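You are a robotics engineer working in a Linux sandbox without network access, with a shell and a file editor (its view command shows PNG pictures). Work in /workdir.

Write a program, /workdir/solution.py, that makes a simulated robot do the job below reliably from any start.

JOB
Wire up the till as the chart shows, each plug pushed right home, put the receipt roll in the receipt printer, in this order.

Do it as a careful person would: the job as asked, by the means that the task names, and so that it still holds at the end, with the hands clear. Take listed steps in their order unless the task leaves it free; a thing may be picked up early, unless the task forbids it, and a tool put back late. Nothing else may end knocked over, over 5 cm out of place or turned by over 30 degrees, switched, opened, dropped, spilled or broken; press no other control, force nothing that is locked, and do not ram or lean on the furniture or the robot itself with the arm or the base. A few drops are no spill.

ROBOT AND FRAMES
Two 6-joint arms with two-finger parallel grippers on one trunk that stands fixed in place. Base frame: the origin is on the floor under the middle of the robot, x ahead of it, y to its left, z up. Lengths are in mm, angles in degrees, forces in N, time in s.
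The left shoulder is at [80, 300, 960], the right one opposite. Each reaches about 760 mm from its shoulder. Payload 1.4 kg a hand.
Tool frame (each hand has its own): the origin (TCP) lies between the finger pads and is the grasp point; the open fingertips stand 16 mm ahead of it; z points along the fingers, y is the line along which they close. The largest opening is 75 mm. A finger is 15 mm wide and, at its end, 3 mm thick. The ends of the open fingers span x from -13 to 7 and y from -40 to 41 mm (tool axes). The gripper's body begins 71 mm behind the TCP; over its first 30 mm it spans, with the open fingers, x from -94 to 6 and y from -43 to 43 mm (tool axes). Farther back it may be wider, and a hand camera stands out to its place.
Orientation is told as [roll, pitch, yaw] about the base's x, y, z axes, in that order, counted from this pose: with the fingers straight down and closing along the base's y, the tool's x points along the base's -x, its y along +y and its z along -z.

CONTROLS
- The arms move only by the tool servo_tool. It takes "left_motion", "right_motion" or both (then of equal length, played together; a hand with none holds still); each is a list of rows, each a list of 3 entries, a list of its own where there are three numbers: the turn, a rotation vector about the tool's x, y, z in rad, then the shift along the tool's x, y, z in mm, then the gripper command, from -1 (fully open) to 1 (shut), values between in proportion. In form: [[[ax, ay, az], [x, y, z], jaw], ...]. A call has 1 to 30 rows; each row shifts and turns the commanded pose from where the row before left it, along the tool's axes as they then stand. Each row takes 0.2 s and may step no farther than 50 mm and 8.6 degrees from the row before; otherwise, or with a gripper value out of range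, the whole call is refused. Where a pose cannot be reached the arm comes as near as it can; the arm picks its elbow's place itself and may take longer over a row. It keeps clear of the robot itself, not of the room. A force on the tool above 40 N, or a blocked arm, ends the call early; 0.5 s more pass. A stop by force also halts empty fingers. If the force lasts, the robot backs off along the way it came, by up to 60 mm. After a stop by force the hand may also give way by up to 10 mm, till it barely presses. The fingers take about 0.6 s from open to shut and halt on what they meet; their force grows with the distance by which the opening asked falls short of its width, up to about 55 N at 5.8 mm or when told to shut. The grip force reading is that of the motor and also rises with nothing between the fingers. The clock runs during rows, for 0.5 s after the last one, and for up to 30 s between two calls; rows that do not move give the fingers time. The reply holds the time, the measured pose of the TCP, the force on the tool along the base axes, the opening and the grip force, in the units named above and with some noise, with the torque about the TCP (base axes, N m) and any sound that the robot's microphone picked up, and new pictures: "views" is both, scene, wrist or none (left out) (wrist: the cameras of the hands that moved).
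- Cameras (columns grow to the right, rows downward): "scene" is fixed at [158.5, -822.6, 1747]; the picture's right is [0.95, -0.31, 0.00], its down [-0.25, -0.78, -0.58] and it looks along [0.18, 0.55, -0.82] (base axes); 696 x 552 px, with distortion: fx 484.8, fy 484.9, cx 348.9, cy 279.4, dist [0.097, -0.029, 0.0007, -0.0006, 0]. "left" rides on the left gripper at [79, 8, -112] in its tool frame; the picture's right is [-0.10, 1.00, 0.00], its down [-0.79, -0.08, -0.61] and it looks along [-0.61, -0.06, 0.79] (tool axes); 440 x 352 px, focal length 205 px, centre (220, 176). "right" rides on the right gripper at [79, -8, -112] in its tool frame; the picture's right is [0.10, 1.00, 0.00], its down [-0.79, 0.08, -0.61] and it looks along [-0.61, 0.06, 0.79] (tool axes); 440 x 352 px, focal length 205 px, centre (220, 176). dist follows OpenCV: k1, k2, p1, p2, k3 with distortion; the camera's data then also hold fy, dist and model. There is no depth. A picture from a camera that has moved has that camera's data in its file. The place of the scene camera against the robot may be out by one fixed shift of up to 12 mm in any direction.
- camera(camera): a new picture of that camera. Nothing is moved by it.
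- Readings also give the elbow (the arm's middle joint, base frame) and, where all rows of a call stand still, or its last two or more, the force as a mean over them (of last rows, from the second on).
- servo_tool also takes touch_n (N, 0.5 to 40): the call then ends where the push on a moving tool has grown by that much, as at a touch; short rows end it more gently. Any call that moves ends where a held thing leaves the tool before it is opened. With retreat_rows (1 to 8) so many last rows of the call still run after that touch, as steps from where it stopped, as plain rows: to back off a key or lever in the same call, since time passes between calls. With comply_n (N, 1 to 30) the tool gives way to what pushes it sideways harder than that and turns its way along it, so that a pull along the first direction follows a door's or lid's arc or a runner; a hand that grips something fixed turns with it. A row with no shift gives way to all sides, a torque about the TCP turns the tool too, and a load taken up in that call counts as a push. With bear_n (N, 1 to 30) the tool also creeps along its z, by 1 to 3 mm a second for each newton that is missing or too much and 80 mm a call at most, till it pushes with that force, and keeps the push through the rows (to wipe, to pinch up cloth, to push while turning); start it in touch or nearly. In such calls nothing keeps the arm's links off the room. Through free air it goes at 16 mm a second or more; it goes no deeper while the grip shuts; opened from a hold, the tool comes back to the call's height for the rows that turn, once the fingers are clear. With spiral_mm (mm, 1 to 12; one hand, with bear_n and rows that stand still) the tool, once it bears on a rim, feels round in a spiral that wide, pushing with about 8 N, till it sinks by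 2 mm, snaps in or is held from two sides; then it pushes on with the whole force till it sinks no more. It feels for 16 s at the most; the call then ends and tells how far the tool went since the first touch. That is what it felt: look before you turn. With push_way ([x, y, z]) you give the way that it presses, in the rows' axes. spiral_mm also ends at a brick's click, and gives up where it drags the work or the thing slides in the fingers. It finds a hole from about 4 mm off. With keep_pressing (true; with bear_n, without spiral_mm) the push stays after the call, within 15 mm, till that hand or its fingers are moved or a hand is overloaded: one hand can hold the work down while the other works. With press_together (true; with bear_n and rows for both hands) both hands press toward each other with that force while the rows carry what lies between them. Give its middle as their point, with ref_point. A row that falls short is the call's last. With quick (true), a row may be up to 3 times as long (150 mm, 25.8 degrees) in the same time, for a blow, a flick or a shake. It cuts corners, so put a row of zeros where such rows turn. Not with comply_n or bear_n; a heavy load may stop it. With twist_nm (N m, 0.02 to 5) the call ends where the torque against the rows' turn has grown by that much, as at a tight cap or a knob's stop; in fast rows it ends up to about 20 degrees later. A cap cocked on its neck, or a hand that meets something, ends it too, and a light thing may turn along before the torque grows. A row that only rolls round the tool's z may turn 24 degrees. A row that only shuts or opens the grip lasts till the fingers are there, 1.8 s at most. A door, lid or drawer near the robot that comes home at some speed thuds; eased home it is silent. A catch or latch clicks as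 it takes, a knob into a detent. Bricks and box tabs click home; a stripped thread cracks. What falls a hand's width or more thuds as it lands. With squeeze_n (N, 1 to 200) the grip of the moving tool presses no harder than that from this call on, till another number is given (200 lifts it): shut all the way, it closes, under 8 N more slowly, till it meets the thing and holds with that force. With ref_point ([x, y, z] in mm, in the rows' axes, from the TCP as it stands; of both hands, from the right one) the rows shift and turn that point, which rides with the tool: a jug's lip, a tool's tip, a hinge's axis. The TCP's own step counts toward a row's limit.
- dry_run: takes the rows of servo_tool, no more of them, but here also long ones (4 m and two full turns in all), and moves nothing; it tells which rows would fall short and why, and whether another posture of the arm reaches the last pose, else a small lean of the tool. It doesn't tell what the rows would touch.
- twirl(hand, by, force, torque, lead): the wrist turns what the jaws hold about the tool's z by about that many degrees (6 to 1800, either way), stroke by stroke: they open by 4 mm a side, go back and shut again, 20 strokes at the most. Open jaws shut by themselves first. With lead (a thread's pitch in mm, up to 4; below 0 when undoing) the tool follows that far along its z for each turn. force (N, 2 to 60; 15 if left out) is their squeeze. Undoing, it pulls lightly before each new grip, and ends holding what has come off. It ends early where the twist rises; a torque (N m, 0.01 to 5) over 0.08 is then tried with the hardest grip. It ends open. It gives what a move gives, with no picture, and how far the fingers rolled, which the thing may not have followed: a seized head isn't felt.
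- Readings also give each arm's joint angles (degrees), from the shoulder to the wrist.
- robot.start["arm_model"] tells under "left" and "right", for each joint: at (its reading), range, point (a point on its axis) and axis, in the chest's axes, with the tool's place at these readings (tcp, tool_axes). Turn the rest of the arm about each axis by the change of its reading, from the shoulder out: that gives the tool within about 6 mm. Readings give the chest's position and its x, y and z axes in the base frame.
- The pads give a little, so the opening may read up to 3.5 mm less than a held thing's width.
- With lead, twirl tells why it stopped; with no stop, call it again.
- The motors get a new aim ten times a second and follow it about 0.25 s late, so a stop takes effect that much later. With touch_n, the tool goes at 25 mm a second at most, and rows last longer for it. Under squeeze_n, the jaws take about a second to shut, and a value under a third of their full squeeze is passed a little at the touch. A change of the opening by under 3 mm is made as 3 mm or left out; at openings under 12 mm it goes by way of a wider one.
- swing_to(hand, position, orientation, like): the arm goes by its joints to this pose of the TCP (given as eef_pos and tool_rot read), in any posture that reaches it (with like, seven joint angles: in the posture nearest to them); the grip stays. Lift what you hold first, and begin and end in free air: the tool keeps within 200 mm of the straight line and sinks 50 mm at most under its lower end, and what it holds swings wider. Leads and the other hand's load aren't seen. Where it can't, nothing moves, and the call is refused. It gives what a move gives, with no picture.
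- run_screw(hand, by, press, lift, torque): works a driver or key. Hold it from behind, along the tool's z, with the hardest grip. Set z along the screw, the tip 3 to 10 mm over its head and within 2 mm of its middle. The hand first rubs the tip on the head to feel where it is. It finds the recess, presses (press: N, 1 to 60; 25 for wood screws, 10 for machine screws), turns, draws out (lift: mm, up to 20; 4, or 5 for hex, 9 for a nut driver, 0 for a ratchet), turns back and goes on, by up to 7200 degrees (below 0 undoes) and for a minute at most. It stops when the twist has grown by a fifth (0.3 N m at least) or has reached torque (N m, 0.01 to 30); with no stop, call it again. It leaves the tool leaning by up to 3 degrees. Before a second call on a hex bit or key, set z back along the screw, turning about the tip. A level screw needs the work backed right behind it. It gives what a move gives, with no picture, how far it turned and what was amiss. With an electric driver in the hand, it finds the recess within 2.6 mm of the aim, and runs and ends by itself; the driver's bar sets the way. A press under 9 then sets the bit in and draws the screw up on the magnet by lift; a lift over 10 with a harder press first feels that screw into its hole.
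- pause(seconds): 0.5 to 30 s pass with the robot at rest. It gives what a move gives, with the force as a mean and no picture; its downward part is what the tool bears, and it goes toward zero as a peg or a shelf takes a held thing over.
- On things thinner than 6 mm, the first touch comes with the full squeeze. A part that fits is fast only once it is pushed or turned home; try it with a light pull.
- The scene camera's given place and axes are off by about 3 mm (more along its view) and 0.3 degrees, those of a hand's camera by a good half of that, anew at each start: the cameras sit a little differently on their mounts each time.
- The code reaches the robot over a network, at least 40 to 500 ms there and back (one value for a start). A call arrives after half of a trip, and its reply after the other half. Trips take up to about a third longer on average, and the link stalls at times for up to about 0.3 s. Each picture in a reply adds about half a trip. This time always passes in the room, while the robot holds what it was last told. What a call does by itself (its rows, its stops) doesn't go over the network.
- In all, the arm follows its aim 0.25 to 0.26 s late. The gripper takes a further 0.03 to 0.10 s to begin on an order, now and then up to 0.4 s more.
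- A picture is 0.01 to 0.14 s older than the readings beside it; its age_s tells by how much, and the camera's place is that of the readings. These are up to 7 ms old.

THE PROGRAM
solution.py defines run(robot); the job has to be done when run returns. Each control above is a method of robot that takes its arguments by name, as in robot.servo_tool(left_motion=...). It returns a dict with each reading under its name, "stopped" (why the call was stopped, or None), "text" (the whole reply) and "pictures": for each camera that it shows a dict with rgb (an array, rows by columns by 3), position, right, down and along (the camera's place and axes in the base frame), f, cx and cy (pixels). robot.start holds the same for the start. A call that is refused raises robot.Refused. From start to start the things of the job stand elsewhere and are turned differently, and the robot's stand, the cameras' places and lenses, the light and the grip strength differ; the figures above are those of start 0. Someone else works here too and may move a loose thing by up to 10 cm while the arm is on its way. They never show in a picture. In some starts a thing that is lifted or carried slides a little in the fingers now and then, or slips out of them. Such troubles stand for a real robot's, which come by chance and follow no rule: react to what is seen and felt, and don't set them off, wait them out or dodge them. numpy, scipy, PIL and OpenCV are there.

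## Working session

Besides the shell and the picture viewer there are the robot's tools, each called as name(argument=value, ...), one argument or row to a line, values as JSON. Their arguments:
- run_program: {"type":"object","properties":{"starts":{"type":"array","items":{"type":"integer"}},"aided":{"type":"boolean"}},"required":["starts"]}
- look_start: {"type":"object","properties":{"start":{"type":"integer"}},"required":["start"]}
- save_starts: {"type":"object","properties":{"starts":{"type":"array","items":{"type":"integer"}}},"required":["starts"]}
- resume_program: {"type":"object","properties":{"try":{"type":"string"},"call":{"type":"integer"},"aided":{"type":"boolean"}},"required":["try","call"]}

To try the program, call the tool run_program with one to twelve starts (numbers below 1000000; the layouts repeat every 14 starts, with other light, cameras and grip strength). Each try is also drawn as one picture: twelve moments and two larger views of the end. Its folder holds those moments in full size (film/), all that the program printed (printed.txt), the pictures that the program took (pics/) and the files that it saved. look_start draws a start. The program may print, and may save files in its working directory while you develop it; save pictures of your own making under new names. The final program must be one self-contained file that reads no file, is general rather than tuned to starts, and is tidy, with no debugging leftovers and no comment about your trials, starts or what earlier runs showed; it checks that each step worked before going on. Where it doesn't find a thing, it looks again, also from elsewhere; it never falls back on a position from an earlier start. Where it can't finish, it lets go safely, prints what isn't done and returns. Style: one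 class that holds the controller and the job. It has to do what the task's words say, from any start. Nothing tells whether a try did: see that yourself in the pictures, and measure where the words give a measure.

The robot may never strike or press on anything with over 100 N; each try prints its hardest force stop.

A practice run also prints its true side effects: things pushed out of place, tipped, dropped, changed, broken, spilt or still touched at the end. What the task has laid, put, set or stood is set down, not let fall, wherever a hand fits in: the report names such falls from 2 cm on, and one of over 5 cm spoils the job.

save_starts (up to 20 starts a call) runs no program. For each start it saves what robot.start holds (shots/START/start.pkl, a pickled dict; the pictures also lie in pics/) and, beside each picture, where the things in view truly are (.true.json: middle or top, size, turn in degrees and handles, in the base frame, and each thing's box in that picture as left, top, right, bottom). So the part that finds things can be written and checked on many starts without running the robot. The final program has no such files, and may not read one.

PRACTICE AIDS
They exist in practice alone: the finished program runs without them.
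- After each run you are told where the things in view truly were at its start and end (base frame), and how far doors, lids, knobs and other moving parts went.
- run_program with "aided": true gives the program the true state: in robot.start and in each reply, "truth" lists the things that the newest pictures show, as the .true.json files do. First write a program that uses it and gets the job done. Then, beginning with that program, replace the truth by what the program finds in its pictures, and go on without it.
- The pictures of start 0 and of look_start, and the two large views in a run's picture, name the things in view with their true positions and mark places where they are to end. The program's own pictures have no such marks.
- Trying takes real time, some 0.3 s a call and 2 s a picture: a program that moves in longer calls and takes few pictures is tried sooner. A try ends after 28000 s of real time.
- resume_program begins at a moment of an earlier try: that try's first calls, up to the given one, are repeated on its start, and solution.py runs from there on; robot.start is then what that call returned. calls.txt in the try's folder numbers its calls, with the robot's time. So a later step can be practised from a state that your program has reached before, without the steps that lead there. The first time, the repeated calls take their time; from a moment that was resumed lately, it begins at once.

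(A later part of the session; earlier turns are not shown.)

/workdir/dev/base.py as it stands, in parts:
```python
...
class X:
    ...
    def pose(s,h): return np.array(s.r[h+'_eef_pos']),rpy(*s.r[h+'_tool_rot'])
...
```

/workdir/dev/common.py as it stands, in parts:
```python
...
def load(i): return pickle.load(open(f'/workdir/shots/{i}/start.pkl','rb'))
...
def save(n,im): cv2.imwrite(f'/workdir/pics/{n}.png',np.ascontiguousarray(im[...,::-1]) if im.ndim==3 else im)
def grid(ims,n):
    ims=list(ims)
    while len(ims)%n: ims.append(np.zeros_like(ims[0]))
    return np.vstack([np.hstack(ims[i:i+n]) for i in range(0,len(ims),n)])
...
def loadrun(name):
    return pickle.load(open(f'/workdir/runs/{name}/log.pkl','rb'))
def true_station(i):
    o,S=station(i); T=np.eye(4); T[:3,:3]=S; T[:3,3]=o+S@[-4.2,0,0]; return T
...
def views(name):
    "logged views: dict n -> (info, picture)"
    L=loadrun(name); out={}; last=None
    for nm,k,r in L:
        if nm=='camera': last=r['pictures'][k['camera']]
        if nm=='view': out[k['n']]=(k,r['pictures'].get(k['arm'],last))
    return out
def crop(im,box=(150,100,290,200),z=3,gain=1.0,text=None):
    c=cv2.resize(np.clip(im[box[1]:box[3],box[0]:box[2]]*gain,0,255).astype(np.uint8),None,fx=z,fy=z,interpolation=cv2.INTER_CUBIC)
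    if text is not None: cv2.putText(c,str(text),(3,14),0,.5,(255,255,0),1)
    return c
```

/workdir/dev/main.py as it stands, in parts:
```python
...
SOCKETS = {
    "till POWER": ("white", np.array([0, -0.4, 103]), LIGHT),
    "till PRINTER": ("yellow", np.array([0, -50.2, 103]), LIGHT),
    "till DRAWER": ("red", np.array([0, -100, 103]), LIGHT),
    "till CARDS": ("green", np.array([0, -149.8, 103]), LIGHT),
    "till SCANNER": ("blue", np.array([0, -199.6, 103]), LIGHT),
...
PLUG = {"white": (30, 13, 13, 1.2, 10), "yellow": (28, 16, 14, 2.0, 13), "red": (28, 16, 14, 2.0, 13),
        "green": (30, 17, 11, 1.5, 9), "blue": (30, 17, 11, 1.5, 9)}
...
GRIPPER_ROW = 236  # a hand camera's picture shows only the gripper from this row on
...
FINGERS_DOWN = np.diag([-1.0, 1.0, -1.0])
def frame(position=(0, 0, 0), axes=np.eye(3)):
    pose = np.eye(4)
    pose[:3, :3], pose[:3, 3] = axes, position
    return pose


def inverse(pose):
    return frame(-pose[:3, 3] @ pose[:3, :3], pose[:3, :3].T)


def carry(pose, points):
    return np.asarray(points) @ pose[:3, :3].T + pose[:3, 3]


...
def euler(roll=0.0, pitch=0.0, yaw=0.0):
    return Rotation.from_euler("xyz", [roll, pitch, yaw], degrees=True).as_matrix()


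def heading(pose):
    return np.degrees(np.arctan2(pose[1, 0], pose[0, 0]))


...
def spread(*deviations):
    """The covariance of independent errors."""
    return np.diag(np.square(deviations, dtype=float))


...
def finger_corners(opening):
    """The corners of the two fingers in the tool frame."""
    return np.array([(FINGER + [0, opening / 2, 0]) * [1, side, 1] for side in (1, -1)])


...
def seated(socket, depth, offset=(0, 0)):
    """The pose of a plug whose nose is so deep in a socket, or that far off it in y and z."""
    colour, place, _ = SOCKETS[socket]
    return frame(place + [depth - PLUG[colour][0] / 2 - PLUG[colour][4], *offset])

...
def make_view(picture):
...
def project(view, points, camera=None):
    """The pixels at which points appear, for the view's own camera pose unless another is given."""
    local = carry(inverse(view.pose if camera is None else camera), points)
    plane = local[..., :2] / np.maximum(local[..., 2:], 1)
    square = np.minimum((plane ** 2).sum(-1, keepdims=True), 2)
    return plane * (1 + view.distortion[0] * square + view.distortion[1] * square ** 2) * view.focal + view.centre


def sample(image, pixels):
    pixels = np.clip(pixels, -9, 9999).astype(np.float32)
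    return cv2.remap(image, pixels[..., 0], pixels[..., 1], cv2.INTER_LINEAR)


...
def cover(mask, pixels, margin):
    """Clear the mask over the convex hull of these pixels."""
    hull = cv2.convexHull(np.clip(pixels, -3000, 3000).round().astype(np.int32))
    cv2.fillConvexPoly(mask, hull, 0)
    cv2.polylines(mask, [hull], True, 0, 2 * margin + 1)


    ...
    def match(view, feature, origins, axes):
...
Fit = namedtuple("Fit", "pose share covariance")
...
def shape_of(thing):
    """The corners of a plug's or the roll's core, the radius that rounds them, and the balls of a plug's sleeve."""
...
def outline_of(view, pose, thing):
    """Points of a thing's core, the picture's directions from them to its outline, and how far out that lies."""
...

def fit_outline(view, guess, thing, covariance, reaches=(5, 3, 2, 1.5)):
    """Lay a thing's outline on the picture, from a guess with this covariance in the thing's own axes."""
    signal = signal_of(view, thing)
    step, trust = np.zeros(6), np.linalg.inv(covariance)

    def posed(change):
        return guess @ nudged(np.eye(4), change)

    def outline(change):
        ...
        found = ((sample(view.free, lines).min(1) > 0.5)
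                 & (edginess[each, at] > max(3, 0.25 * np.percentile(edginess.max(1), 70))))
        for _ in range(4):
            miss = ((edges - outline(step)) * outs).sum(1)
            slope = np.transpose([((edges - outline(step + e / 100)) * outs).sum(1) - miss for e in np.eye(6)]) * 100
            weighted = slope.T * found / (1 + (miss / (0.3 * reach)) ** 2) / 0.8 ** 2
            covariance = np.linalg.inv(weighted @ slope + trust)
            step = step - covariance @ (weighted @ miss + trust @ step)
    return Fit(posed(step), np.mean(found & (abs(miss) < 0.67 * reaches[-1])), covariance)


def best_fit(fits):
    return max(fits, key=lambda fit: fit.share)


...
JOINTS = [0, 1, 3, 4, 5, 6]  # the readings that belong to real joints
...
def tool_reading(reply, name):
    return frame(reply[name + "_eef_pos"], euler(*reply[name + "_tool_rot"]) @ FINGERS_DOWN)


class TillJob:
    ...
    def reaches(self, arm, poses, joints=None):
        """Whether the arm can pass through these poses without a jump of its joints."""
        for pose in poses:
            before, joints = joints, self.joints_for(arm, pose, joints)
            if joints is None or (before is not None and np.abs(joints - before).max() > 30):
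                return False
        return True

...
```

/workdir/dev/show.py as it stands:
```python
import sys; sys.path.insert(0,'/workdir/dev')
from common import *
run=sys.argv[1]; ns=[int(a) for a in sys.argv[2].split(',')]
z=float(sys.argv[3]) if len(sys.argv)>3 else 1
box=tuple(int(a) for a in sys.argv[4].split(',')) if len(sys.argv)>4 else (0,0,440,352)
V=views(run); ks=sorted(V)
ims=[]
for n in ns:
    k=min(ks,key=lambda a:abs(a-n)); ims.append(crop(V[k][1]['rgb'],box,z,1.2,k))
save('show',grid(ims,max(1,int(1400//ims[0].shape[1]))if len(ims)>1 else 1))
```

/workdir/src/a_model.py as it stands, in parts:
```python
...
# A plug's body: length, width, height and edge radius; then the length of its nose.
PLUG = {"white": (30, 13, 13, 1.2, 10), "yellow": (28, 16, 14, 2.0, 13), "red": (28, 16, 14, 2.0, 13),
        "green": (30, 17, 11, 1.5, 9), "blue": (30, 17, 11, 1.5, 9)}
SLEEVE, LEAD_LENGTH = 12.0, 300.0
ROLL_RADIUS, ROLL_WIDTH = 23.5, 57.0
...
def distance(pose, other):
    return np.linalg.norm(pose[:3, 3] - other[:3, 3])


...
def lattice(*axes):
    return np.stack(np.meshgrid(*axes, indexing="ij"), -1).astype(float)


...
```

View /workdir/pics/show.png

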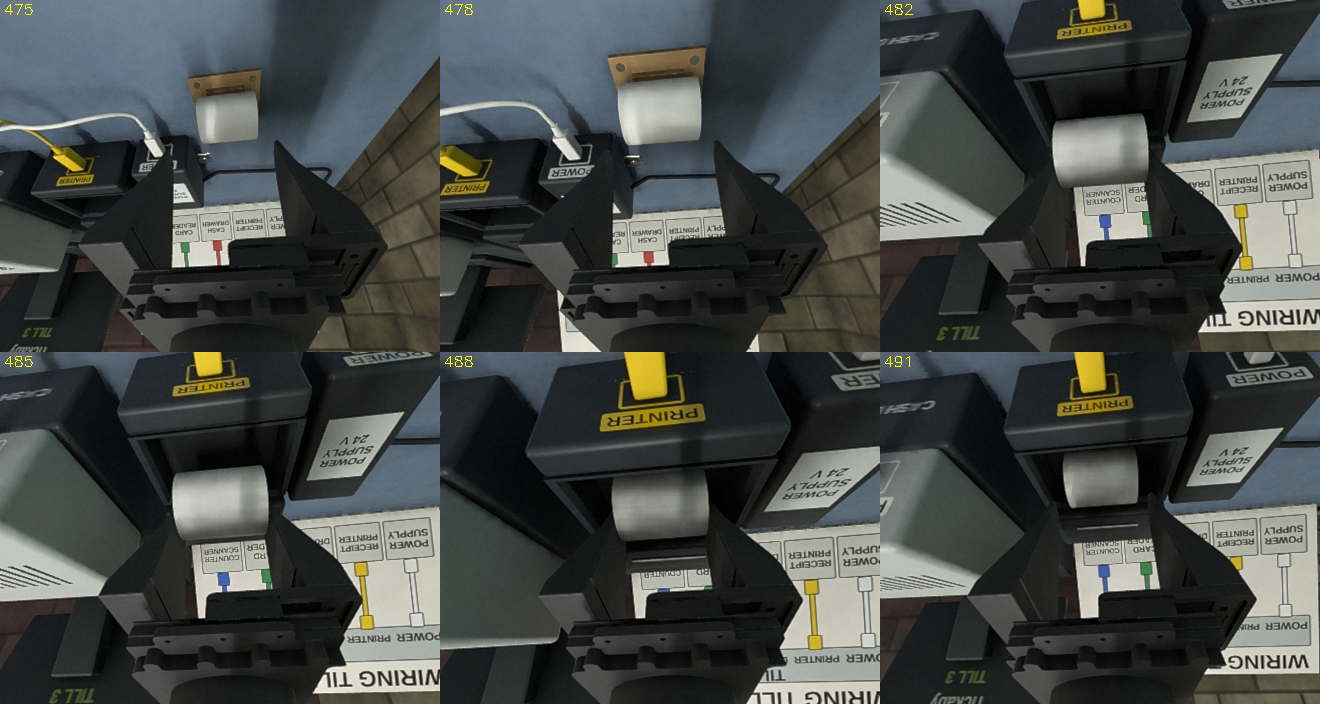

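```bash
cd /workdir && cat > dev/pecks.py <<'EOF'
import sys; sys.path.insert(0,'/workdir/dev')
from main import *
from common import loadrun
np.set_printoptions(precision=1,suppress=True,linewidth=200)
L=loadrun(sys.argv[1]); a,b=int(sys.argv[2]),int(sys.argv[3]); n=0; last=None
for nm,k,r in L:
    if nm=='view': last=(k,r)
    elif nm not in('start','drive'):
        n+=1
        if a<=n<=b and last:
            k0,r0=last; arm=k0['arm']; H=k0['hand']@inverse(tool_reading(r0,arm))@tool_reading(r,arm)
            e=Rotation.from_matrix((H@frame(axes=FINGERS_DOWN))[:3,:3]).as_euler('xyz',degrees=True)
            tip=H[:3,3]
            if k0['held'] and k0['held'][0]!='roll':
                c=k0['held'][0]; P=H@k0['mount']@k0['held'][1]; tip=carry(P,(PLUG[c][0]/2+PLUG[c][4],0,0)); tip=tip-min((s[1] for s in SOCKETS.values()),key=lambda p:np.linalg.norm(p-tip))
            print(n,len(k.get(arm+'_motion',[])),'V' if 'views' in k else ' ',tip,e,'F',np.array(r[arm+'_force']),'q',np.array(r[arm+'_joint angles'])[JOINTS],'w',r[arm+'_width'])
EOF
python dev/pecks.py 014_start8 49 70; python dev/pecks.py 014_start3 727 734; python - <<'EOF'
import pickle; s=pickle.load(open('/workdir/shots/3/start.pkl','rb')); print(s['arm_model']['right']['range'])
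EOF
python dev/show.py 014_start3 263,265,273,275 2 70,20,370,236; cp pics/show.png pics/a.png; python dev/show.py 014_start7 126,128,131,336,338,341 1.5 70,20,370,236
```

```text
49 16   [-0.9  0.1 -0.2] [  1.1 -39.9  -1.1] F [-10.    1.1   9.5] q [ 29.1  29.1 121.5  -8.4 110.5  23. ] w 15.2
50 8   [-12.8   3.3  -7.3] [  1.6 -38.8  -1.4] F [ 3.4 -1.2 -1.8] q [ 29.6  28.7 123.5  -8.7 110.7  23.6] w 15.2
51 11   [-11.1   0.5  -8.2] [ -0.2 -40.8   0.1] F [-5.6  2.2  1.6] q [ 29.8  29.1 125.2 -13.  110.9  24.2] w 15.2
52 1 V [-11.    0.5  -8.2] [ -0.2 -40.8   0.1] F [-4.9  3.5  2.3] q [ 29.8  29.1 125.2 -13.  110.9  24.2] w 15.2
53 11   [-4.4  0.2 -2.1] [ -0.2 -41.    0.1] F [-5.2  2.1  2.1] q [ 29.4  28.6 123.9 -11.5 110.7  23.7] w 15.2
54 1 V [-4.3  0.2 -2.1] [ -0.2 -41.    0.1] F [-5.   2.7  2. ] q [ 29.4  28.7 123.8 -11.5 110.7  23.7] w 15.2
55 13   [-0.6  0.4 -0.3] [  1.1 -39.8  -1.2] F [-12.2   1.8   5.5] q [ 29.   29.1 121.4  -8.2 110.4  22.9] w 15.2
56 13   [-2.2  2.5 -7. ] [  1.  -39.   -1.4] F [-11.    1.5   3.3] q [ 28.6  29.8 121.7  -8.8 109.6  22.6] w 15.2
57 13   [1.  0.3 2.1] [  1.  -40.2  -1.1] F [-8.6  2.6  3.7] q [ 28.9  28.8 121.4  -8.5 110.4  22.8] w 15.2
58 13   [-0.8  1.2 -0.3] [  1.3 -39.7  -1.2] F [-11.3   3.2   4.4] q [ 29.   29.  121.4  -8.1 110.4  22.9] w 15.2
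59 13   [-2.4  1.4 -6.7] [  0.8 -39.2  -1.1] F [-9.7  3.   1. ] q [ 28.7  29.8 121.7  -8.9 109.7  22.9] w 15.2
60 10   [-2.7  0.9 -6.6] [  0.8 -39.1  -1.1] F [-1.4 -0.2  1.1] q [ 28.8  29.8 121.7  -8.8 109.7  23. ] w 15.2
61 8   [-19.1   5.9 -17.5] [  1.7 -37.2  -1.9] F [ 2.9 -0.4 -3.4] q [ 29.3  29.7 124.   -8.8 109.7  23.5] w 15.2
62 11   [-10.5  -0.6  -5.1] [ -0.1 -40.7  -0.2] F [-5.6  2.5  1.6] q [ 29.9  28.6 124.9 -12.  110.8  24. ] w 15.2
63 1 V [-10.4  -0.6  -5.1] [ -0.1 -40.7  -0.2] F [-5.9  1.6  2.3] q [ 29.9  28.6 124.9 -12.  110.8  24. ] w 15.2
64 11   [-4.1 -3.   0.9] [  0.  -40.7  -0.2] F [-5.2  2.5  1.8] q [ 29.6  28.5 122.9 -10.1 110.7  23.8] w 15.2
65 1 V [-4. -3.  1.] [  0.  -40.7  -0.2] F [-5.7  2.5  2.1] q [ 29.6  28.5 122.9 -10.1 110.7  23.8] w 15.2
66 13   [-2.1 -1.1 -3.6] [  0.8 -39.3  -1. ] F [-10.2   1.2   2.4] q [ 29.1  29.5 121.3  -8.1 110.   23.3] w 15.2
67 13   [-1.7 -0.2 -0.8] [  0.7 -39.6  -0.7] F [-9.1  1.7  2.5] q [ 29.1  29.1 121.4  -8.  110.2  23.4] w 15.2
68 13   [-0.5  0.4  0.7] [  1.3 -39.8  -1.1] F [-9.9  2.7  3.3] q [ 29.1  29.  121.1  -7.8 110.6  23.1] w 15.2
69 13   [-2.2 -2.1 -2.4] [  1.  -39.2  -1.3] F [-10.5   1.6   3.4] q [ 29.3  29.5 120.9  -7.5 110.2  23.3] w 15.2
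70 13   [-1.  -0.2 -0.1] [  1.4 -39.5  -1. ] F [-9.   2.4  2.3] q [ 29.3  29.2 120.8  -7.3 110.8  23.5] w 15.2
727 10   [ 2.6 -0.5 -1.1] [ -0.4 -40.    0.8] F [-10.3  -1.9   3.1] q [ 23.8  21.3 116.3   5.6 104.6  17.1] w 15.8
728 12   [ 6.5 -1.   0.9] [  0.  -40.6   0.4] F [-7.6 -1.4  2.6] q [ 23.5  21.4 116.    5.1 104.3  17. ] w 15.8
729 16   [10.8 -0.8  0.9] [  0.  -40.5   0.3] F [-9.4 -2.2  3. ] q [ 23.3  22.3 114.7   5.7 104.3  16.9] w 15.8
730 6   [9.9 0.4 0.9] [ -0.1 -40.4   0.5] F [1.3 1.3 0.2] q [ 23.5  22.2 114.7   5.8 104.3  16.9] w 29.8
731 9   [-2.6 -2.4 53. ] [ -1.3 -37.    1.1] F [-0.6 -0.8 -3.6] q [ 23.7  16.8 106.8  22.8 104.3  17.4] w 29.8
732 1 V [-2.5 -2.2 53.4] [ -1.3 -37.    1.1] F [ 0.5 -1.3 -4.3] q [ 23.7  16.8 106.7  22.8 104.3  17.4] w 29.8
733 23   [-166.5 -651.2  172.6] [ 0.3  0.4 -0.3] F [-8.6  9.9 -2.5] q [-47.1  53.5  41.3  85.8  91.  -47.8] w 3.4
734 1 V [-168.3 -649.6  173.5] [ 0.7  0.8 -0. ] F [-9.  10.  -4.1] q [-47.1  53.6  41.2  86.5  91.1 -48.1] w 3.4
[[-148.0, 173.0], [-88.0, 118.0], [0.0, 0.0], [2.0, 175.0], [-88.0, 88.0], [2.0, 178.0], [-118.0, 118.0]]
```

View /workdir/pics/a.png

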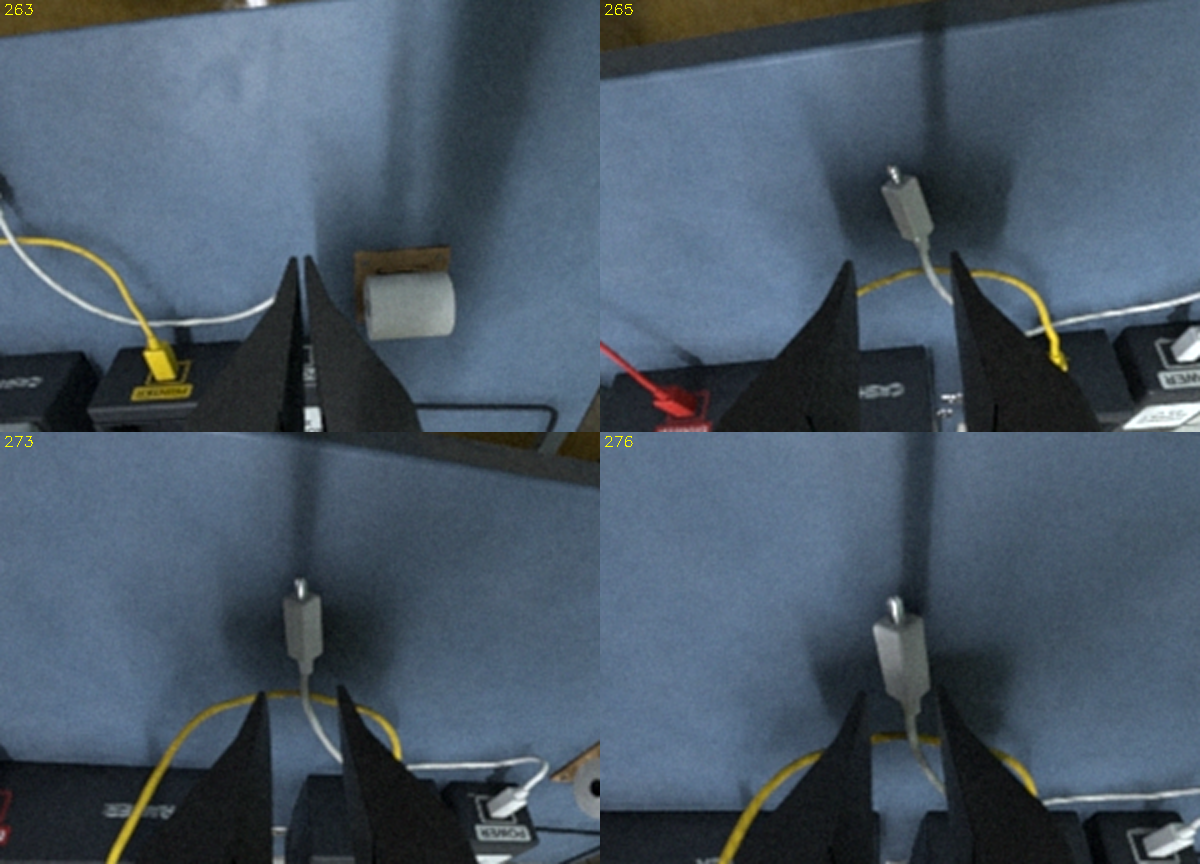

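View /workdir/pics/show.png

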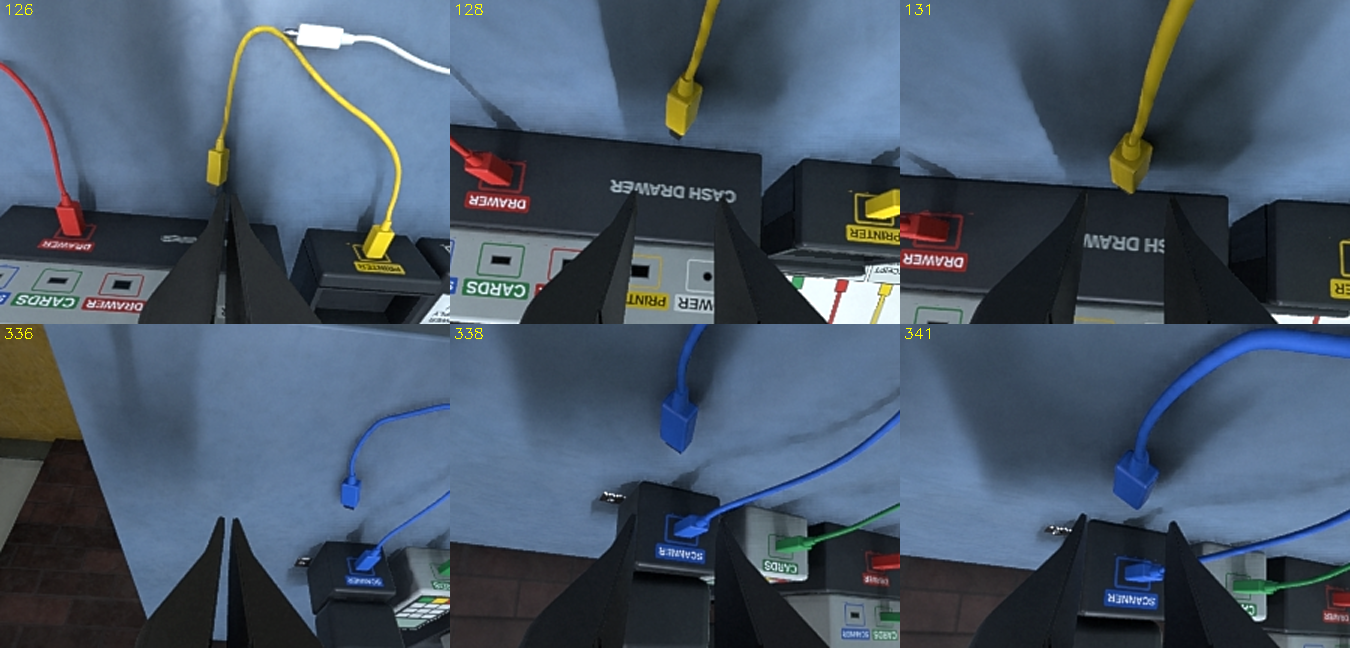

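```bash
cd /workdir && cat > dev/rollfit.py <<'EOF'
import sys,re; sys.path.insert(0,'/workdir/dev')
from main import *
from common import *
def mkview(k,pic):
    v=make_view(pic); v.pose=k['pose']; v.table=k['table']; v.free[GRIPPER_ROW:]=0
    for f in finger_corners(k['width']): cover(v.free,project(v,f,k['nominal']),5)
    return v
def lie(kind,x,y,yaw,roll):
    R=euler(roll,0,yaw); return frame((x,y,-carry(frame(axes=R),shape_of(kind)[0])[:,2].min()+PLUG[kind][3]),R)
def fitr(v,g,c,roll,loose):
    t=np.kron(np.eye(2),euler(roll)); C=t.T@(spread(5,5,2.5,12,6,8) if loose else spread(5,5,2.5,2,2,8))@t
    return best_fit(fit_outline(v,lie(c,*carry(g,(*s,0))[:2],heading(g),roll),c,C,(7,4,2.5,1.5)) for s in ((0,0),(6,0),(-6,0)))
def e6(p): return np.r_[p[:3,3],Rotation.from_matrix(p[:3,:3]).as_euler('xyz',degrees=True)].round().astype(int)
if __name__=='__main__':
 for run in sys.argv[1:]:
    V=views(run); ks=sorted(V); seen=set()
    for l in open(f'/workdir/runs/{run}/dbg.txt'):
        m=re.match(r' *(\d+) WORK .*: (\w) (\w+) \((\S+) (\S+) (\S+) / (\S+)\)',l)
        if not m: continue
        n=int(m[1]); c=m[3]; g=lie(c,float(m[4]),float(m[5]),float(m[7]),0); nx=[k for k in ks if k>n][:1]
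        key=(c,round(g[0,3]/30),round(g[1,3]/30))
        if key in seen and n%3: continue
        seen.add(key)
        for k in nx:
            v=mkview(*V[k]); t=time.time() if 0 else 0
            F=[fitr(v,g,c,0,0)]+[fitr(v,g,c,r,1) for r in (0,30,-30,60,-60,90)]
            b=best_fit(F[1:])
            print(run[4:],k,c[0],' '.join('%3d'%(100*f.share) for f in F),e6(F[0].pose)[2:5],e6(b.pose)[2:5],'<<<' if b.share>F[0].share+.12 else '')
EOF
cd dev; time OMP_NUM_THREADS=1 python rollfit.py 014_start8 014_start7 014_start3
```

```text
start8 24 y  95  97  97 100 100 100 100 [ 9 -2 -1] [ 7 -3 -5] 
start8 114 b 100 100 100 100  81  83  77 [ 7 -1 -1] [ 6 -3 -3] 
start8 130 r  94  98  98  65  58  89  94 [ 8 -1 -2] [ 7 -3 -7] 
start8 156 y  94  98  98 100  86  92  92 [ 9  0 -1] [10 -2 -6] 
start8 220 w  80  82  85 100 100  85  82 [6 0 0] [ 7 -5 22] <<<
start8 243 w 100 100 100  90  90 100 100 [7 0 0] [ 7  0 -1] 
start8 285 r  94  98  96  98  87  87  82 [ 9  0 -1] [ 8  0 -7] 
start8 310 b 100 100 100 100  69  71  67 [ 5  0 -1] [ 5  0 -2] 
start8 346 g 100 100 100 100  72  72  61 [ 5  0 -2] [ 4  0 -4] 
start8 370 g 100 100  94 100  69  76  66 [ 6  0 -1] [ 6 -1 -2] 
start8 396 b 100 100 100 100  68  72  67 [ 8 -1 -1] [ 7 -3 -2] 
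start7 26 y  95  98  98  98  93  97  97 [8 0 0] [ 7 -1 -7] 
start7 56 b 100 100 100 100  78  81  76 [ 7  0 -1] [ 6 -2 -3] 
start7 71 r  93  98  98  96  77  94  96 [ 7 -1 -1] [ 7 -2 -6] 
start7 98 y  94  96  96  96  82  96  96 [ 9 -1 -1] [ 8 -2 -6] 
start7 128 y  66  67  82  98  78  98  67 [11  0  0] [ 11 -62  -6] <<<
start7 138 w  65  67  47  62  60  47  67 [6 0 0] [ 6 -2 -1] 
start7 163 w  95  97  95  94  94  95  97 [9 0 0] [ 9 -1 -1] 
start7 188 r  94  98  96  98  92  83  94 [ 8  0 -1] [ 8  0 -8] 
start7 242 b  93  97  97  93  76  82  82 [8 0 0] [ 8 -2 -7] 
start7 255 b 100 100 100 100  68  75  67 [ 5  1 -2] [ 5  1 -4] 
start7 279 g 100 100 100  96  69  73  73 [ 4 -1 -2] [ 4 -3 -4] 
start7 314 g 100 100 100 100  64  74  63 [ 7  0 -2] [ 6 -2 -3] 
start7 338 b  67  94 100  70  98  57  93 [11 -1 -1] [ 7 36 -6] <<<
start7 360 b  71 100 100  73 100  60  62 [ 6  0 -1] [ 7 32 -5] <<<
start7 371 b  70  96  98  70  98  69  91 [12  1 -1] [ 7 35 -6] <<<
start7 383 b  67 100 100  67 100  57  88 [11  1  0] [ 7 31 -5] <<<
start7 416 b  70  98  98  70  98  70  91 [10 -2  0] [ 7 36 -6] <<<
start7 428 b  71 100 100  71  98  68  91 [12  1  0] [ 7 30 -5] <<<
start3 26 w  84  82  86  86  86  86  85 [ 5 -1  0] [ 6 -3  0] 
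start3 52 y  93  94  95  95 100  96  96 [5 0 0] [ 9 83  0] 
start3 91 b 100 100 100 100  81  80  78 [8 0 0] [ 7  1 -1] 
start3 107 g 100 100 100 100  82  79  80 [ 7 -1  0] [ 6 -2 -2] 
start3 122 r  90  96  96  96  85  98 100 [ 7 -1  0] [10 94 -1] 
start3 238 y  95 100  98 100 100 100 100 [ 8  0 -1] [ 8  1 -7] 
start3 265 w  39  82  90  92  92  90  82 [ 8 -1  0] [ 10 -36   2] <<<
start3 269 w  47  64  92  92  92  92  64 [6 0 0] [10 46  6] <<<
start3 284 w  42  88  94  94  94  94  88 [ 7 -1  0] [11 42  9] <<<
start3 299 w  40  90  94  92  92  94  90 [ 8 -1  0] [11 44  7] <<<
start3 312 r  95  96  96  96  90  84  90 [ 9  0 -1] [ 8 -1 -7] 
start3 428 r  95  97  93 100  90  79  82 [8 0 1] [ 9 -2  7] 
start3 524 r  93  97 100  97  81  77  77 [7 0 1] [8 0 8] 
start3 632 r  95  97  97  97  77  85  86 [ 7 -1  0] [ 7 -3  2] 
start3 659 b 100 100 100 100  68  72  66 [ 5  0 -2] [ 5  0 -4] 
start3 685 g 100 100 100 100  75  74  68 [ 5  0 -2] [ 4  0 -4] 
start3 709 g 100 100 100 100  73  74  68 [ 7  0 -2] [ 5 -2 -4] 
real	0m15.380s
user	0m14.824s
sys	0m0.347s
```

```bash
cd /workdir && python - <<'EOF'
import json
for t in json.load(open('shots/8/pics/000_scene.true.json'))['things']:
    if 'plug' in t['name'] or 'roll' in t['name']: print(t['name'],t['size'],t['yaw'])
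EOF
cat > dev/dims.py <<'EOF'
from rollfit import *
import main, inspect as _i
src=_i.getsource(main.fit_outline).replace("return Fit(posed(step), np.mean(found & (abs(miss) < 0.67 * reaches[-1])), covariance)","return posed(step),miss,found,outs,points,radii").replace("def fit_outline","def fo")
exec(src,main.__dict__); fo=main.fo
D=[]
for run in ('014_start8','014_start7','014_start3'):
    V=views(run); ks=sorted(V)
    for l in open(f'/workdir/runs/{run}/dbg.txt'):
        m=re.match(r' *(\d+) WORK .*: (\w) (\w+) \((\S+) (\S+) (\S+) / (\S+)\)',l)
        if m:
            n=int(m[1]); c=m[3]; g=lie(c,float(m[4]),float(m[5]),float(m[7]),0)
            if abs(heading(g))<35 or abs(heading(g))>130: continue
            for tag,k in zip(('hover','low'),[k for k in ks if k>n][:2]):
                v=mkview(*V[k]); f=fitr(v,g,c,0,0)
                if f.share>.8: D.append((c,tag,v,lie(c,*f.pose[:2,3],heading(f.pose),0),spread(4,4,2.5,.3,.3,4))); g=D[-1][3]
        m=re.match(r' *(\d+)   out (.*) (\S+) (\S+)$',l)
        if m and float(m[4])>.8:
            k=int(m[1]); c=SOCKETS[m[2]][0]; D.append((c,'seat',mkview(*V[k]),seated(m[2],PLUG[c][4]-1),spread(1.5,1,.7,1,1,1.5)))
    for k in ks[::3]:
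        h=V[k][0]['held']
        if h and h[0]!='roll' and not(run[-1]=='3' and 426<k<660):
            v=mkview(*V[k]); v.free[:GRIPPER_ROW]=1; D.append((h[0],'held',v,v.pose@h[1],spread(.5,3,2,.4,1,.4)))
def cost(cols,dims,show=False):
    tot={}
    for c in cols: main.PLUG[c]=(*dims,main.PLUG[c][4])
    for c,tag,v,g,C in D:
        if c in cols:
            p,miss,found,*_=fo(v,g,c,C,(3,2,1.5)); tot.setdefault(tag,[]).append(np.mean(np.where(found,np.log(1+(miss/.4)**2).clip(0,2.5),2.5)))
    if show: print({t:(len(x),round(np.mean(x),3)) for t,x in tot.items()})
    return np.mean([np.mean(x) for x in tot.values()])
for cols in (('yellow','red'),('green','blue'),('white',)):
    d=np.array(PLUG[cols[0]][:4],float); best=cost(cols,d,True)
    for it in range(2):
      for i,st in ((0,1),(2,.3),(1,.2),(3,.4)):
        for sg in (1,-1):
            while True:
                e=d.copy(); e[i]+=sg*st
                if e[3]<.1: break
                x=cost(cols,e)
                if x<best-1e-3: best,d=x,e
                else: break
    print(cols,d,best); cost(cols,d,True)
EOF
cd dev; time OMP_NUM_THREADS=1 python dims.py
```

```text
white plug [13.0, 13.0, 52.0] -178.0
white plug [13.0, 13.0, 52.0] 2.0
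yellow plug [16.0, 14.0, 55.0] 176.0
yellow plug [16.0, 14.0, 55.0] -4.0
red plug [16.0, 14.0, 55.0] 3.0
red plug [16.0, 14.0, 55.0] -177.0
green plug [17.0, 11.0, 51.0] 3.0
green plug [17.0, 11.0, 51.0] -177.0
blue plug [17.0, 11.0, 51.0] 4.0
blue plug [17.0, 11.0, 51.0] -176.0
receipt roll [47.0, 47.0, 57.0] 0.0
{'hover': (12, np.float64(0.476)), 'low': (12, np.float64(0.502)), 'seat': (18, np.float64(0.48)), 'held': (24, np.float64(0.722))}
('yellow', 'red') [32.  16.  13.7  2. ] 0.37782993532588816
{'hover': (12, np.float64(0.251)), 'low': (12, np.float64(0.268)), 'seat': (18, np.float64(0.275)), 'held': (24, np.float64(0.717))}
{'hover': (15, np.float64(0.35)), 'low': (15, np.float64(0.355)), 'seat': (17, np.float64(0.416)), 'held': (14, np.float64(0.789))}
('green', 'blue') [31.  17.  11.   1.5] 0.45677231195954215
{'hover': (15, np.float64(0.315)), 'low': (15, np.float64(0.305)), 'seat': (17, np.float64(0.367)), 'held': (14, np.float64(0.84))}
{'hover': (4, np.float64(0.466)), 'seat': (9, np.float64(0.466)), 'low': (2, np.float64(0.326)), 'held': (5, np.float64(1.181))}
('white',) [32.  13.2 12.4  2. ] 0.5244247232377646
{'hover': (4, np.float64(0.398)), 'seat': (9, np.float64(0.394)), 'low': (2, np.float64(0.247)), 'held': (5, np.float64(1.059))}
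real	0m40.020s
user	0m39.244s
sys	0m0.468s
```

```bash
cd /workdir && python - <<'EOF'
p='src/a_model.py'; s=open(p).read()
a=s.index('PLUG = {'); b=s.index('SLEEVE, LEAD')
s=s[:a]+'''PLUG = {"white": (32, 13, 13, 2.0, 9), "yellow": (32, 16, 14, 2.0, 12), "red": (32, 16, 14, 2.0, 12),
        "green": (31, 17, 11, 1.5, 8.5), "blue": (31, 17, 11, 1.5, 8.5)}
'''+s[b:]
s=s.replace("SLEEVE, LEAD_LENGTH = 12.0","SLEEVE, LEAD_LENGTH = 11.0")
open(p,'w').write(s)
EOF
cat src/*.py > dev/main.py; cd dev; cat > bias.py <<'EOF'
from rollfit import *
R={}
for run in ('014_start8','014_start7','014_start3'):
    V=views(run); ks=sorted(V); st=int(run.split('start')[1]); Ti=inverse(true_station(st))
    L=loadrun(run); TR={k['n']:r.get('truth') for nm,k,r in L if nm=='view'}
    def tp(k,c,g):
        P=[Ti@frame(t['centre'],euler(yaw=t['yaw']+90)) for t in TR[k] if t['name']==c+' plug']
        if not P: return None
        p=min(P,key=lambda p:distance(p,g)); 
        if p[:3,0]@g[:3,0]<0: p=p@frame(axes=euler(yaw=180))
        return p@frame((-({'white':10,'yellow':13,'red':13}.get(c,9)-12)/2,0,0))
    for l in open(f'/workdir/runs/{run}/dbg.txt'):
        m=re.match(r' *(\d+) WORK .*: (\w) (\w+) \((\S+) (\S+) (\S+) / (\S+)\)',l)
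        if m:
            n=int(m[1]); c=m[3]; g=lie(c,float(m[4]),float(m[5]),float(m[7]),0)
            if abs(heading(g))>130 or (abs(heading(g))<35 and c!='red'): continue
            for tag,k in zip(('hover','low'),[k for k in ks if k>n][:2]):
                v=mkview(*V[k]); f=fitr(v,g,c,0,0); b=fitr(v,g,c,0,1); t=tp(k,c,g)
                if abs(heading(g))<35: print(k,tag,f.share,b.share,e6(f.pose),e6(b.pose)); continue
                if t is not None and f.share>.8: R.setdefault((PLUG[c][1],tag),[]).append(np.r_[(inverse(t)@f.pose)[:3,3],e6(b.pose)[3:5]])
for k,x in R.items(): print(k,len(x),np.median(x,0),np.std(x,0))
EOF
OMP_NUM_THREADS=1 python bias.py
```

```text
428 hover 0.8888888888888888 1.0 [ -62 -103    6    0    1   20] [ -63 -103    8   -1   11   21]
431 low 0.64 0.66 [ -64 -104    7   -1   -1   19] [ -67 -105    8   -1    0   20]
524 hover 0.75 0.9333333333333333 [ -68 -111    6   -1    1   17] [ -66 -111    6   -2    7   17]
527 low 0.6274509803921569 0.6078431372549019 [ -74 -113    9   -1    1   18] [ -68 -112    7   -3    0   15]
632 hover 0.8627450980392157 1.0 [ -69 -112    7   -1    1   12] [ -66 -111    6   -2    9   11]
636 low 0.6833333333333333 0.6885245901639344 [ -75 -113    9   -1   -1   12] [ -76 -113    9   -2   -4   12]
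(16, 'hover') 12 [ 1.16  0.03 -0.29 -0.5  -1.  ] [1.29 0.96 0.77 1.04 0.83]
(16, 'low') 12 [ 1.18 -0.11 -0.05  0.   -0.5 ] [1.5  0.94 0.59 0.87 1.04]
(17, 'hover') 15 [ 0.15  0.39  1.1  -1.   -1.  ] [1.82 1.64 1.08 1.63 2.25]
(17, 'low') 15 [1.07 0.08 1.23 0.   0.  ] [1.66 1.03 1.   0.95 1.57]
(13, 'hover') 4 [1.77 0.07 0.55 0.5  0.  ] [1.21 0.09 1.1  2.28 1.58]
(13, 'low') 2 [0.63 0.76 1.68 0.   0.5 ] [0.59 0.28 0.05 1.   0.5 ]
```

```bash
cd /workdir/dev; cat > heldfit.py <<'EOF'
from rollfit import *
ims=[]
for run in ('014_start8','014_start7','014_start3'):
    V=views(run); ks=sorted(V); G={}
    for k in ks:
        h=V[k][0]['held']
        if h and h[0]!='roll': G.setdefault(h[2].tobytes(),[]).append(k)
    for kk in G.values():
        rows=[]
        for k in kk[:3]:
            K=V[k][0]; h=K['held']; v=mkview(*V[k]); v.free[:GRIPPER_ROW]=1; g=v.pose@h[2]
            a=fit_outline(v,g,h[0],spread(.5,3,2,.4,.4,.4),(6,3,2,1.5)); b=fit_outline(v,g,h[0],spread(1,3,3,1,5,1),(6,3,2,1.5))
            tip=lambda f:carry(inverse(g)@f.pose,(PLUG[h[0]][0]/2+PLUG[h[0]][4],0,0))
            tilt=lambda p:np.degrees(np.arctan2(*(inverse(K['hand'])@p)[[2,0],0]*[1,-1]))
            rows.append([a.share,b.share,tilt(g),tilt(b.pose),tip(a)[2],tip(b)[2],tip(b)[0]])
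        print(run[4:],kk[0],h[0][0],np.mean(rows,0).round(2),np.std(rows,0)[3].round(1))
        if len(ims)<24:
            im=crop(V[k][1]['rgb'],(185,130,255,200),3,1.3,k)
            pts,outs,rad=outline_of(v,a.pose,h[0]); P=carry(a.pose,pts); u=project(v,P)+outs*(rad*205/carry(inverse(v.pose),P)[:,2])[:,None]
            for q in u: cv2.circle(im,tuple(((q-[185,130]+.5)*3).astype(int)),0,(255,0,255),1)
            ims.append(im)
save('show',grid(ims,6))
EOF
OMP_NUM_THREADS=1 python heldfit.py
```

```text
start8 31 y [ 0.76  0.85 40.71 40.92  0.51  0.5  27.81] 4.4
start8 137 r [ 0.86  0.88 44.05 46.16  1.08  0.52 27.99] 1.6
start8 166 y [ 0.87  0.92 40.55 43.76 -1.22 -2.06 27.8 ] 1.1
start8 227 w [ 0.71  0.82 43.46 41.41  1.6   2.   24.61] 4.0
start8 265 w [ 0.66  0.72 43.08 40.86 -0.39  0.78 24.7 ] 3.3
start8 293 r [ 0.78  0.89 40.41 41.08  0.11 -0.09 27.79] 4.3
start8 317 b [ 0.83  0.89 41.99 43.07  0.46  0.16 23.96] 0.6
start8 354 g [ 0.83  0.91 42.2  41.18  1.49  1.67 23.89] 3.4
start8 378 g [ 0.71  0.8  42.8  41.89  1.92  2.   24.47] 5.3
start8 404 b [ 0.69  0.78 42.63 44.37 -0.39 -0.74 23.72] 0.3
start7 35 y [ 0.88  0.96 41.4  43.7  -1.41 -2.07 27.96] 0.1
start7 79 r [ 0.83  0.89 45.47 47.73  0.33 -0.31 27.95] 1.1
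start7 106 y [ 0.79  0.83 40.51 44.49  0.08 -1.05 28.5 ] 0.0
start7 147 w [ 0.83  0.85 43.09 42.07  0.89  1.13 24.85] 2.3
start7 170 w [ 0.72  0.74 43.26 42.39  0.53  0.48 24.86] 2.6
start7 195 r [ 0.93  0.96 39.91 40.88  0.7   0.48 27.94] 1.7
start7 262 b [ 0.74  0.83 41.02 42.98 -0.06 -0.72 24.12] 0.8
start7 286 g [ 0.83  0.94 41.06 41.59  2.22  2.14 23.93] 2.5
start7 322 g [ 0.84  0.91 42.48 40.85  0.76  1.11 23.8 ] 2.2
start3 34 w [ 0.67  0.76 43.12 40.69  1.04  1.76 24.48] 0.9
start3 59 y [ 0.8   0.89 41.31 38.7   1.04  1.79 27.55] 2.7
start3 130 r [ 0.86  0.91 45.67 45.18  1.48  1.64 27.86] 2.1
start3 246 y [ 0.94  0.96 41.24 42.58 -0.49 -0.92 27.63] 0.2
start3 319 r [ 0.85  0.9  40.86 45.8  -1.15 -2.45 27.81] 0.6
start3 437 r [ 0.54  0.89 49.49 53.78  3.86  2.75 27.53] 0.4
start3 533 r [ 0.47  0.75 43.93 53.6   0.91 -1.37 27.1 ] 0.2
start3 641 r [ 0.48  0.85 36.65 53.88 -2.38 -6.4  26.31] 0.3
start3 669 b [ 0.76  0.78 47.11 46.38  1.36  1.67 23.83] 1.2
start3 692 g [ 0.84  0.95 41.16 42.77 -0.3  -0.65 24.01] 1.7
start3 719 g [ 0.86  0.94 41.1  40.6  -0.07  0.21 23.5 ] 1.7
```

View /workdir/pics/show.png

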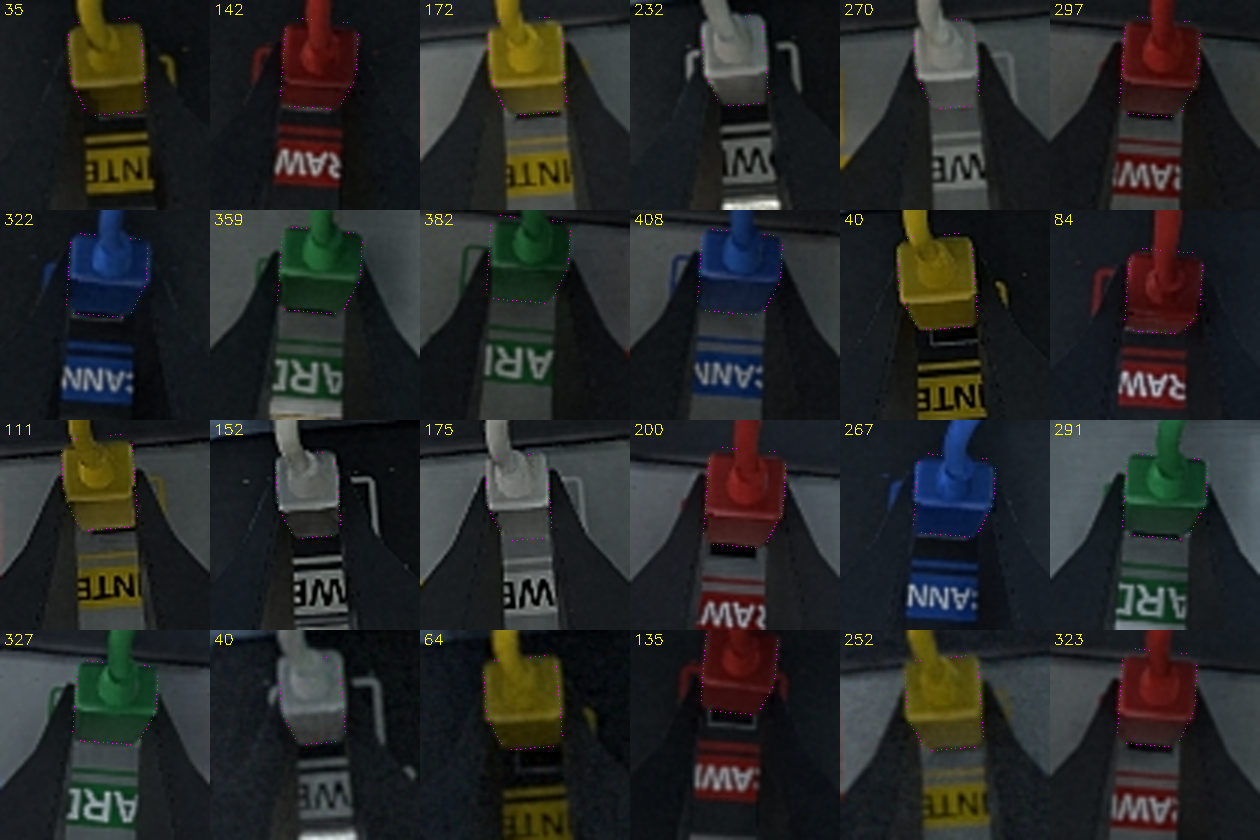

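```bash
cd /workdir/dev; sed -i 's/print(run\[4:\],kk\[0\].*/print(run[4:],kk[0],h[0][0],"prior %.1f"%rows[0][2],np.array(rows)[:,3].round(1),np.array(rows)[:,5].round(1),np.array(rows)[:,1].round(2))/; s/kk\[:3\]/kk[:5]/' heldfit.py; OMP_NUM_THREADS=1 python heldfit.py
```

```text
start8 31 y prior 40.7 [34.7 43.7 44.3 44.7 44.1] [ 5.  -1.6 -1.9 -2.2 -1.8] [0.82 0.87 0.85 0.85 0.85]
start8 137 r prior 44.0 [44.  46.8 47.7] [ 2.3 -0.1 -0.6] [0.87 0.87 0.9 ]
start8 166 y prior 40.6 [42.2 44.8 44.2 33.7 45.1] [-1.  -2.8 -2.3  4.8 -3.1] [0.88 0.92 0.96 0.83 0.96]
start8 227 w prior 43.5 [35.8 44.7 43.8] [ 6.  -0.2  0.2] [0.77 0.79 0.9 ]
start8 265 w prior 43.1 [36.3 42.5 43.8] [ 4.4 -0.  -2. ] [0.79 0.82 0.57]
start8 293 r prior 40.4 [35.  44.7 43.6] [ 4.3 -2.7 -1.8] [0.81 0.96 0.89]
start8 317 b prior 42.0 [43.7 43.2 42.3 40.7 41. ] [-0.3  0.1  0.7  1.8  1.5] [0.89 0.89 0.89 0.87 0.8 ]
start8 354 g prior 42.2 [36.5 44.4 42.6] [ 4.7 -0.4  0.7] [0.85 0.96 0.94]
start8 378 g prior 42.8 [46.3 34.5 44.9] [0.9 3.6 1.5] [0.87 0.8  0.72]
start8 404 b prior 42.6 [44.7 44.5 43.9 44.6 44.1] [-1.  -0.8 -0.4 -0.9 -0.6] [0.72 0.8  0.81 0.83 0.81]
start7 35 y prior 41.4 [43.6 43.9 43.7] [-2.  -2.1 -2.1] [0.96 0.96 0.96]
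start7 79 r prior 45.5 [46.2 48.4 48.6] [ 1.  -0.8 -1.1] [0.88 0.9  0.89]
start7 106 y prior 40.5 [44.5 44.5 44.5] [-1.1 -1.  -1. ] [0.82 0.84 0.82]
start7 147 w prior 43.1 [38.9 44.2 43.1] [ 3.6 -0.2  0. ] [0.83 0.87 0.86]
start7 170 w prior 43.3 [39.7 41.6 45.9] [ 2.1  0.8 -1.5] [0.78 0.82 0.63]
start7 195 r prior 39.9 [39.  40.5 43.2 44.3 43.3] [ 1.9  0.7 -1.1 -1.9 -1.3] [0.92 0.98 0.98 0.96 0.98]
start7 262 b prior 41.0 [43.7 41.9 43.4] [-0.9 -0.1 -1.1] [0.8  0.87 0.84]
start7 286 g prior 41.1 [38.2 44.3 42.3 44.6 44.6] [4.3 0.4 1.7 0.2 0.2] [0.9  0.98 0.94 0.98 0.98]
start7 322 g prior 42.5 [39.8 38.9 43.9] [ 2.5  0.9 -0.1] [0.86 0.96 0.91]
start3 34 w prior 43.1 [41.2 41.4 39.5] [1.9 1.5 2. ] [0.82 0.77 0.68]
start3 59 y prior 41.3 [36.  37.7 42.4 42.2 42.2] [ 3.8  2.5 -1.  -0.9 -1. ] [0.94 0.92 0.83 0.93 0.94]
start3 130 r prior 45.7 [42.4 45.7 47.5 47.8 48.8] [ 3.7  1.3 -0.  -0.3 -0.8] [0.96 0.91 0.86 0.93 0.84]
start3 246 y prior 41.2 [42.6 42.4 42.8] [-0.9 -0.9 -1. ] [0.96 0.96 0.96]
start3 319 r prior 40.9 [46.1 46.4 44.9 46.4 45.8] [-2.7 -2.9 -1.8 -2.9 -2.5] [0.89 0.92 0.9  0.94 0.89]
start3 437 r prior 49.5 [53.2 53.9 54.2 52.6 54. ] [3.2 2.7 2.4 3.3 2.5] [0.87 0.89 0.91 0.84 0.87]
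start3 533 r prior 43.9 [53.3 53.7 53.7 51.7 50.6] [-1.3 -1.5 -1.3 -0.4 -0.7] [0.76 0.7  0.78 0.73 0.49]
start3 641 r prior 36.7 [53.6 53.8 54.2] [-6.3 -6.5 -6.4] [0.89 0.8  0.87]
start3 669 b prior 47.1 [47.5 46.8 44.8] [1.  1.5 2.5] [0.71 0.82 0.8 ]
start3 692 g prior 41.2 [40.4 44.2 43.8] [ 0.8 -1.5 -1.3] [0.89 1.   0.96]
start3 719 g prior 41.1 [43.  39.2 39.6] [-0.7  0.   1.3] [0.94 1.   0.88]
```

```bash
cd /workdir/dev; cat > bay.py <<'EOF'
from rollfit import *
V=views('014_start8'); ims=[]
for k in (482,491):
    v=mkview(*V[k])
    for z in (40,74):
        P=lattice(np.arange(130,-10,-.4),np.arange(200,60,-.4),[z])[:,:,0]; im=np.clip(sample(v.image,project(v,P))*2.6,0,255).astype(np.uint8)
        for x in range(0,130,10): cv2.line(im,(0,int((130-x)/.4)),(8+8*(x%50==0),int((130-x)/.4)),(255,255,0),1)
        for y in range(60,200,10): cv2.line(im,(int((200-y)/.4),349),(int((200-y)/.4),341-8*(y%50==0)),(255,255,0),1)
        ims.append(im)
for k in [k for k in V if 450<k<460]:
    v=mkview(*V[k])
    if abs(v.pose[1,3]-130)<120:
      for z in (40,74):
        P=lattice(np.arange(130,-10,-.4),np.arange(200,60,-.4),[z])[:,:,0]; ims.append(np.clip(sample(v.image,project(v,P))*2.6,0,255).astype(np.uint8))
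save('show',grid(ims[:8],4))
EOF
OMP_NUM_THREADS=1 python bay.py; python pecks.py 014_start8 484 491
```

```text
484 11   [ 52.2 128.6 120. ] [ -0.  -21.6  -0.1] F [-0.9  0.4  1.7] q [21.4 48.  63.9 46.  99.8 20.2] w 56.8
485 1 V [ 52.1 128.6 119.9] [ -0.  -21.5  -0.1] F [-1.3  0.9  1.7] q [21.4 48.  63.9 46.  99.8 20.2] w 56.8
486 9   [ 52.1 129.2  75.7] [  0.  -22.4   0.3] F [ 3.8 -2.  10.4] q [ 21.4  50.   70.7  36.3 100.2  20.2] w 56.8
487 10   [ 58.6 127.6  73.9] [ -0.6 -24.3   0.6] F [ 0.2 -1.2 13.7] q [ 21.4  50.   71.7  33.4 100.4  20.2] w 56.8
488 1 V [ 58.6 127.7  73.8] [ -0.6 -24.3   0.6] F [-2.1 -0.6 12.5] q [ 21.3  50.   71.7  33.4 100.4  20.1] w 56.8
489 6   [ 62.2 130.3  78.6] [ -0.3 -24.8   0.4] F [-0.4  0.   1.3] q [ 21.4  49.7  71.5  33.7 100.6  20. ] w 66.8
490 10   [ 43.6 130.9 120.7] [ -1.  -26.6   0.6] F [ 0.5  0.3 -4. ] q [ 22.3  40.7  78.3  34.2 101.   20.7] w 66.8
491 1 V [ 43.7 130.8 120.9] [ -1.  -26.6   0.6] F [ 0.5  0.1 -3.7] q [ 22.3  40.6  78.3  34.2 101.   20.7] w 66.8
```

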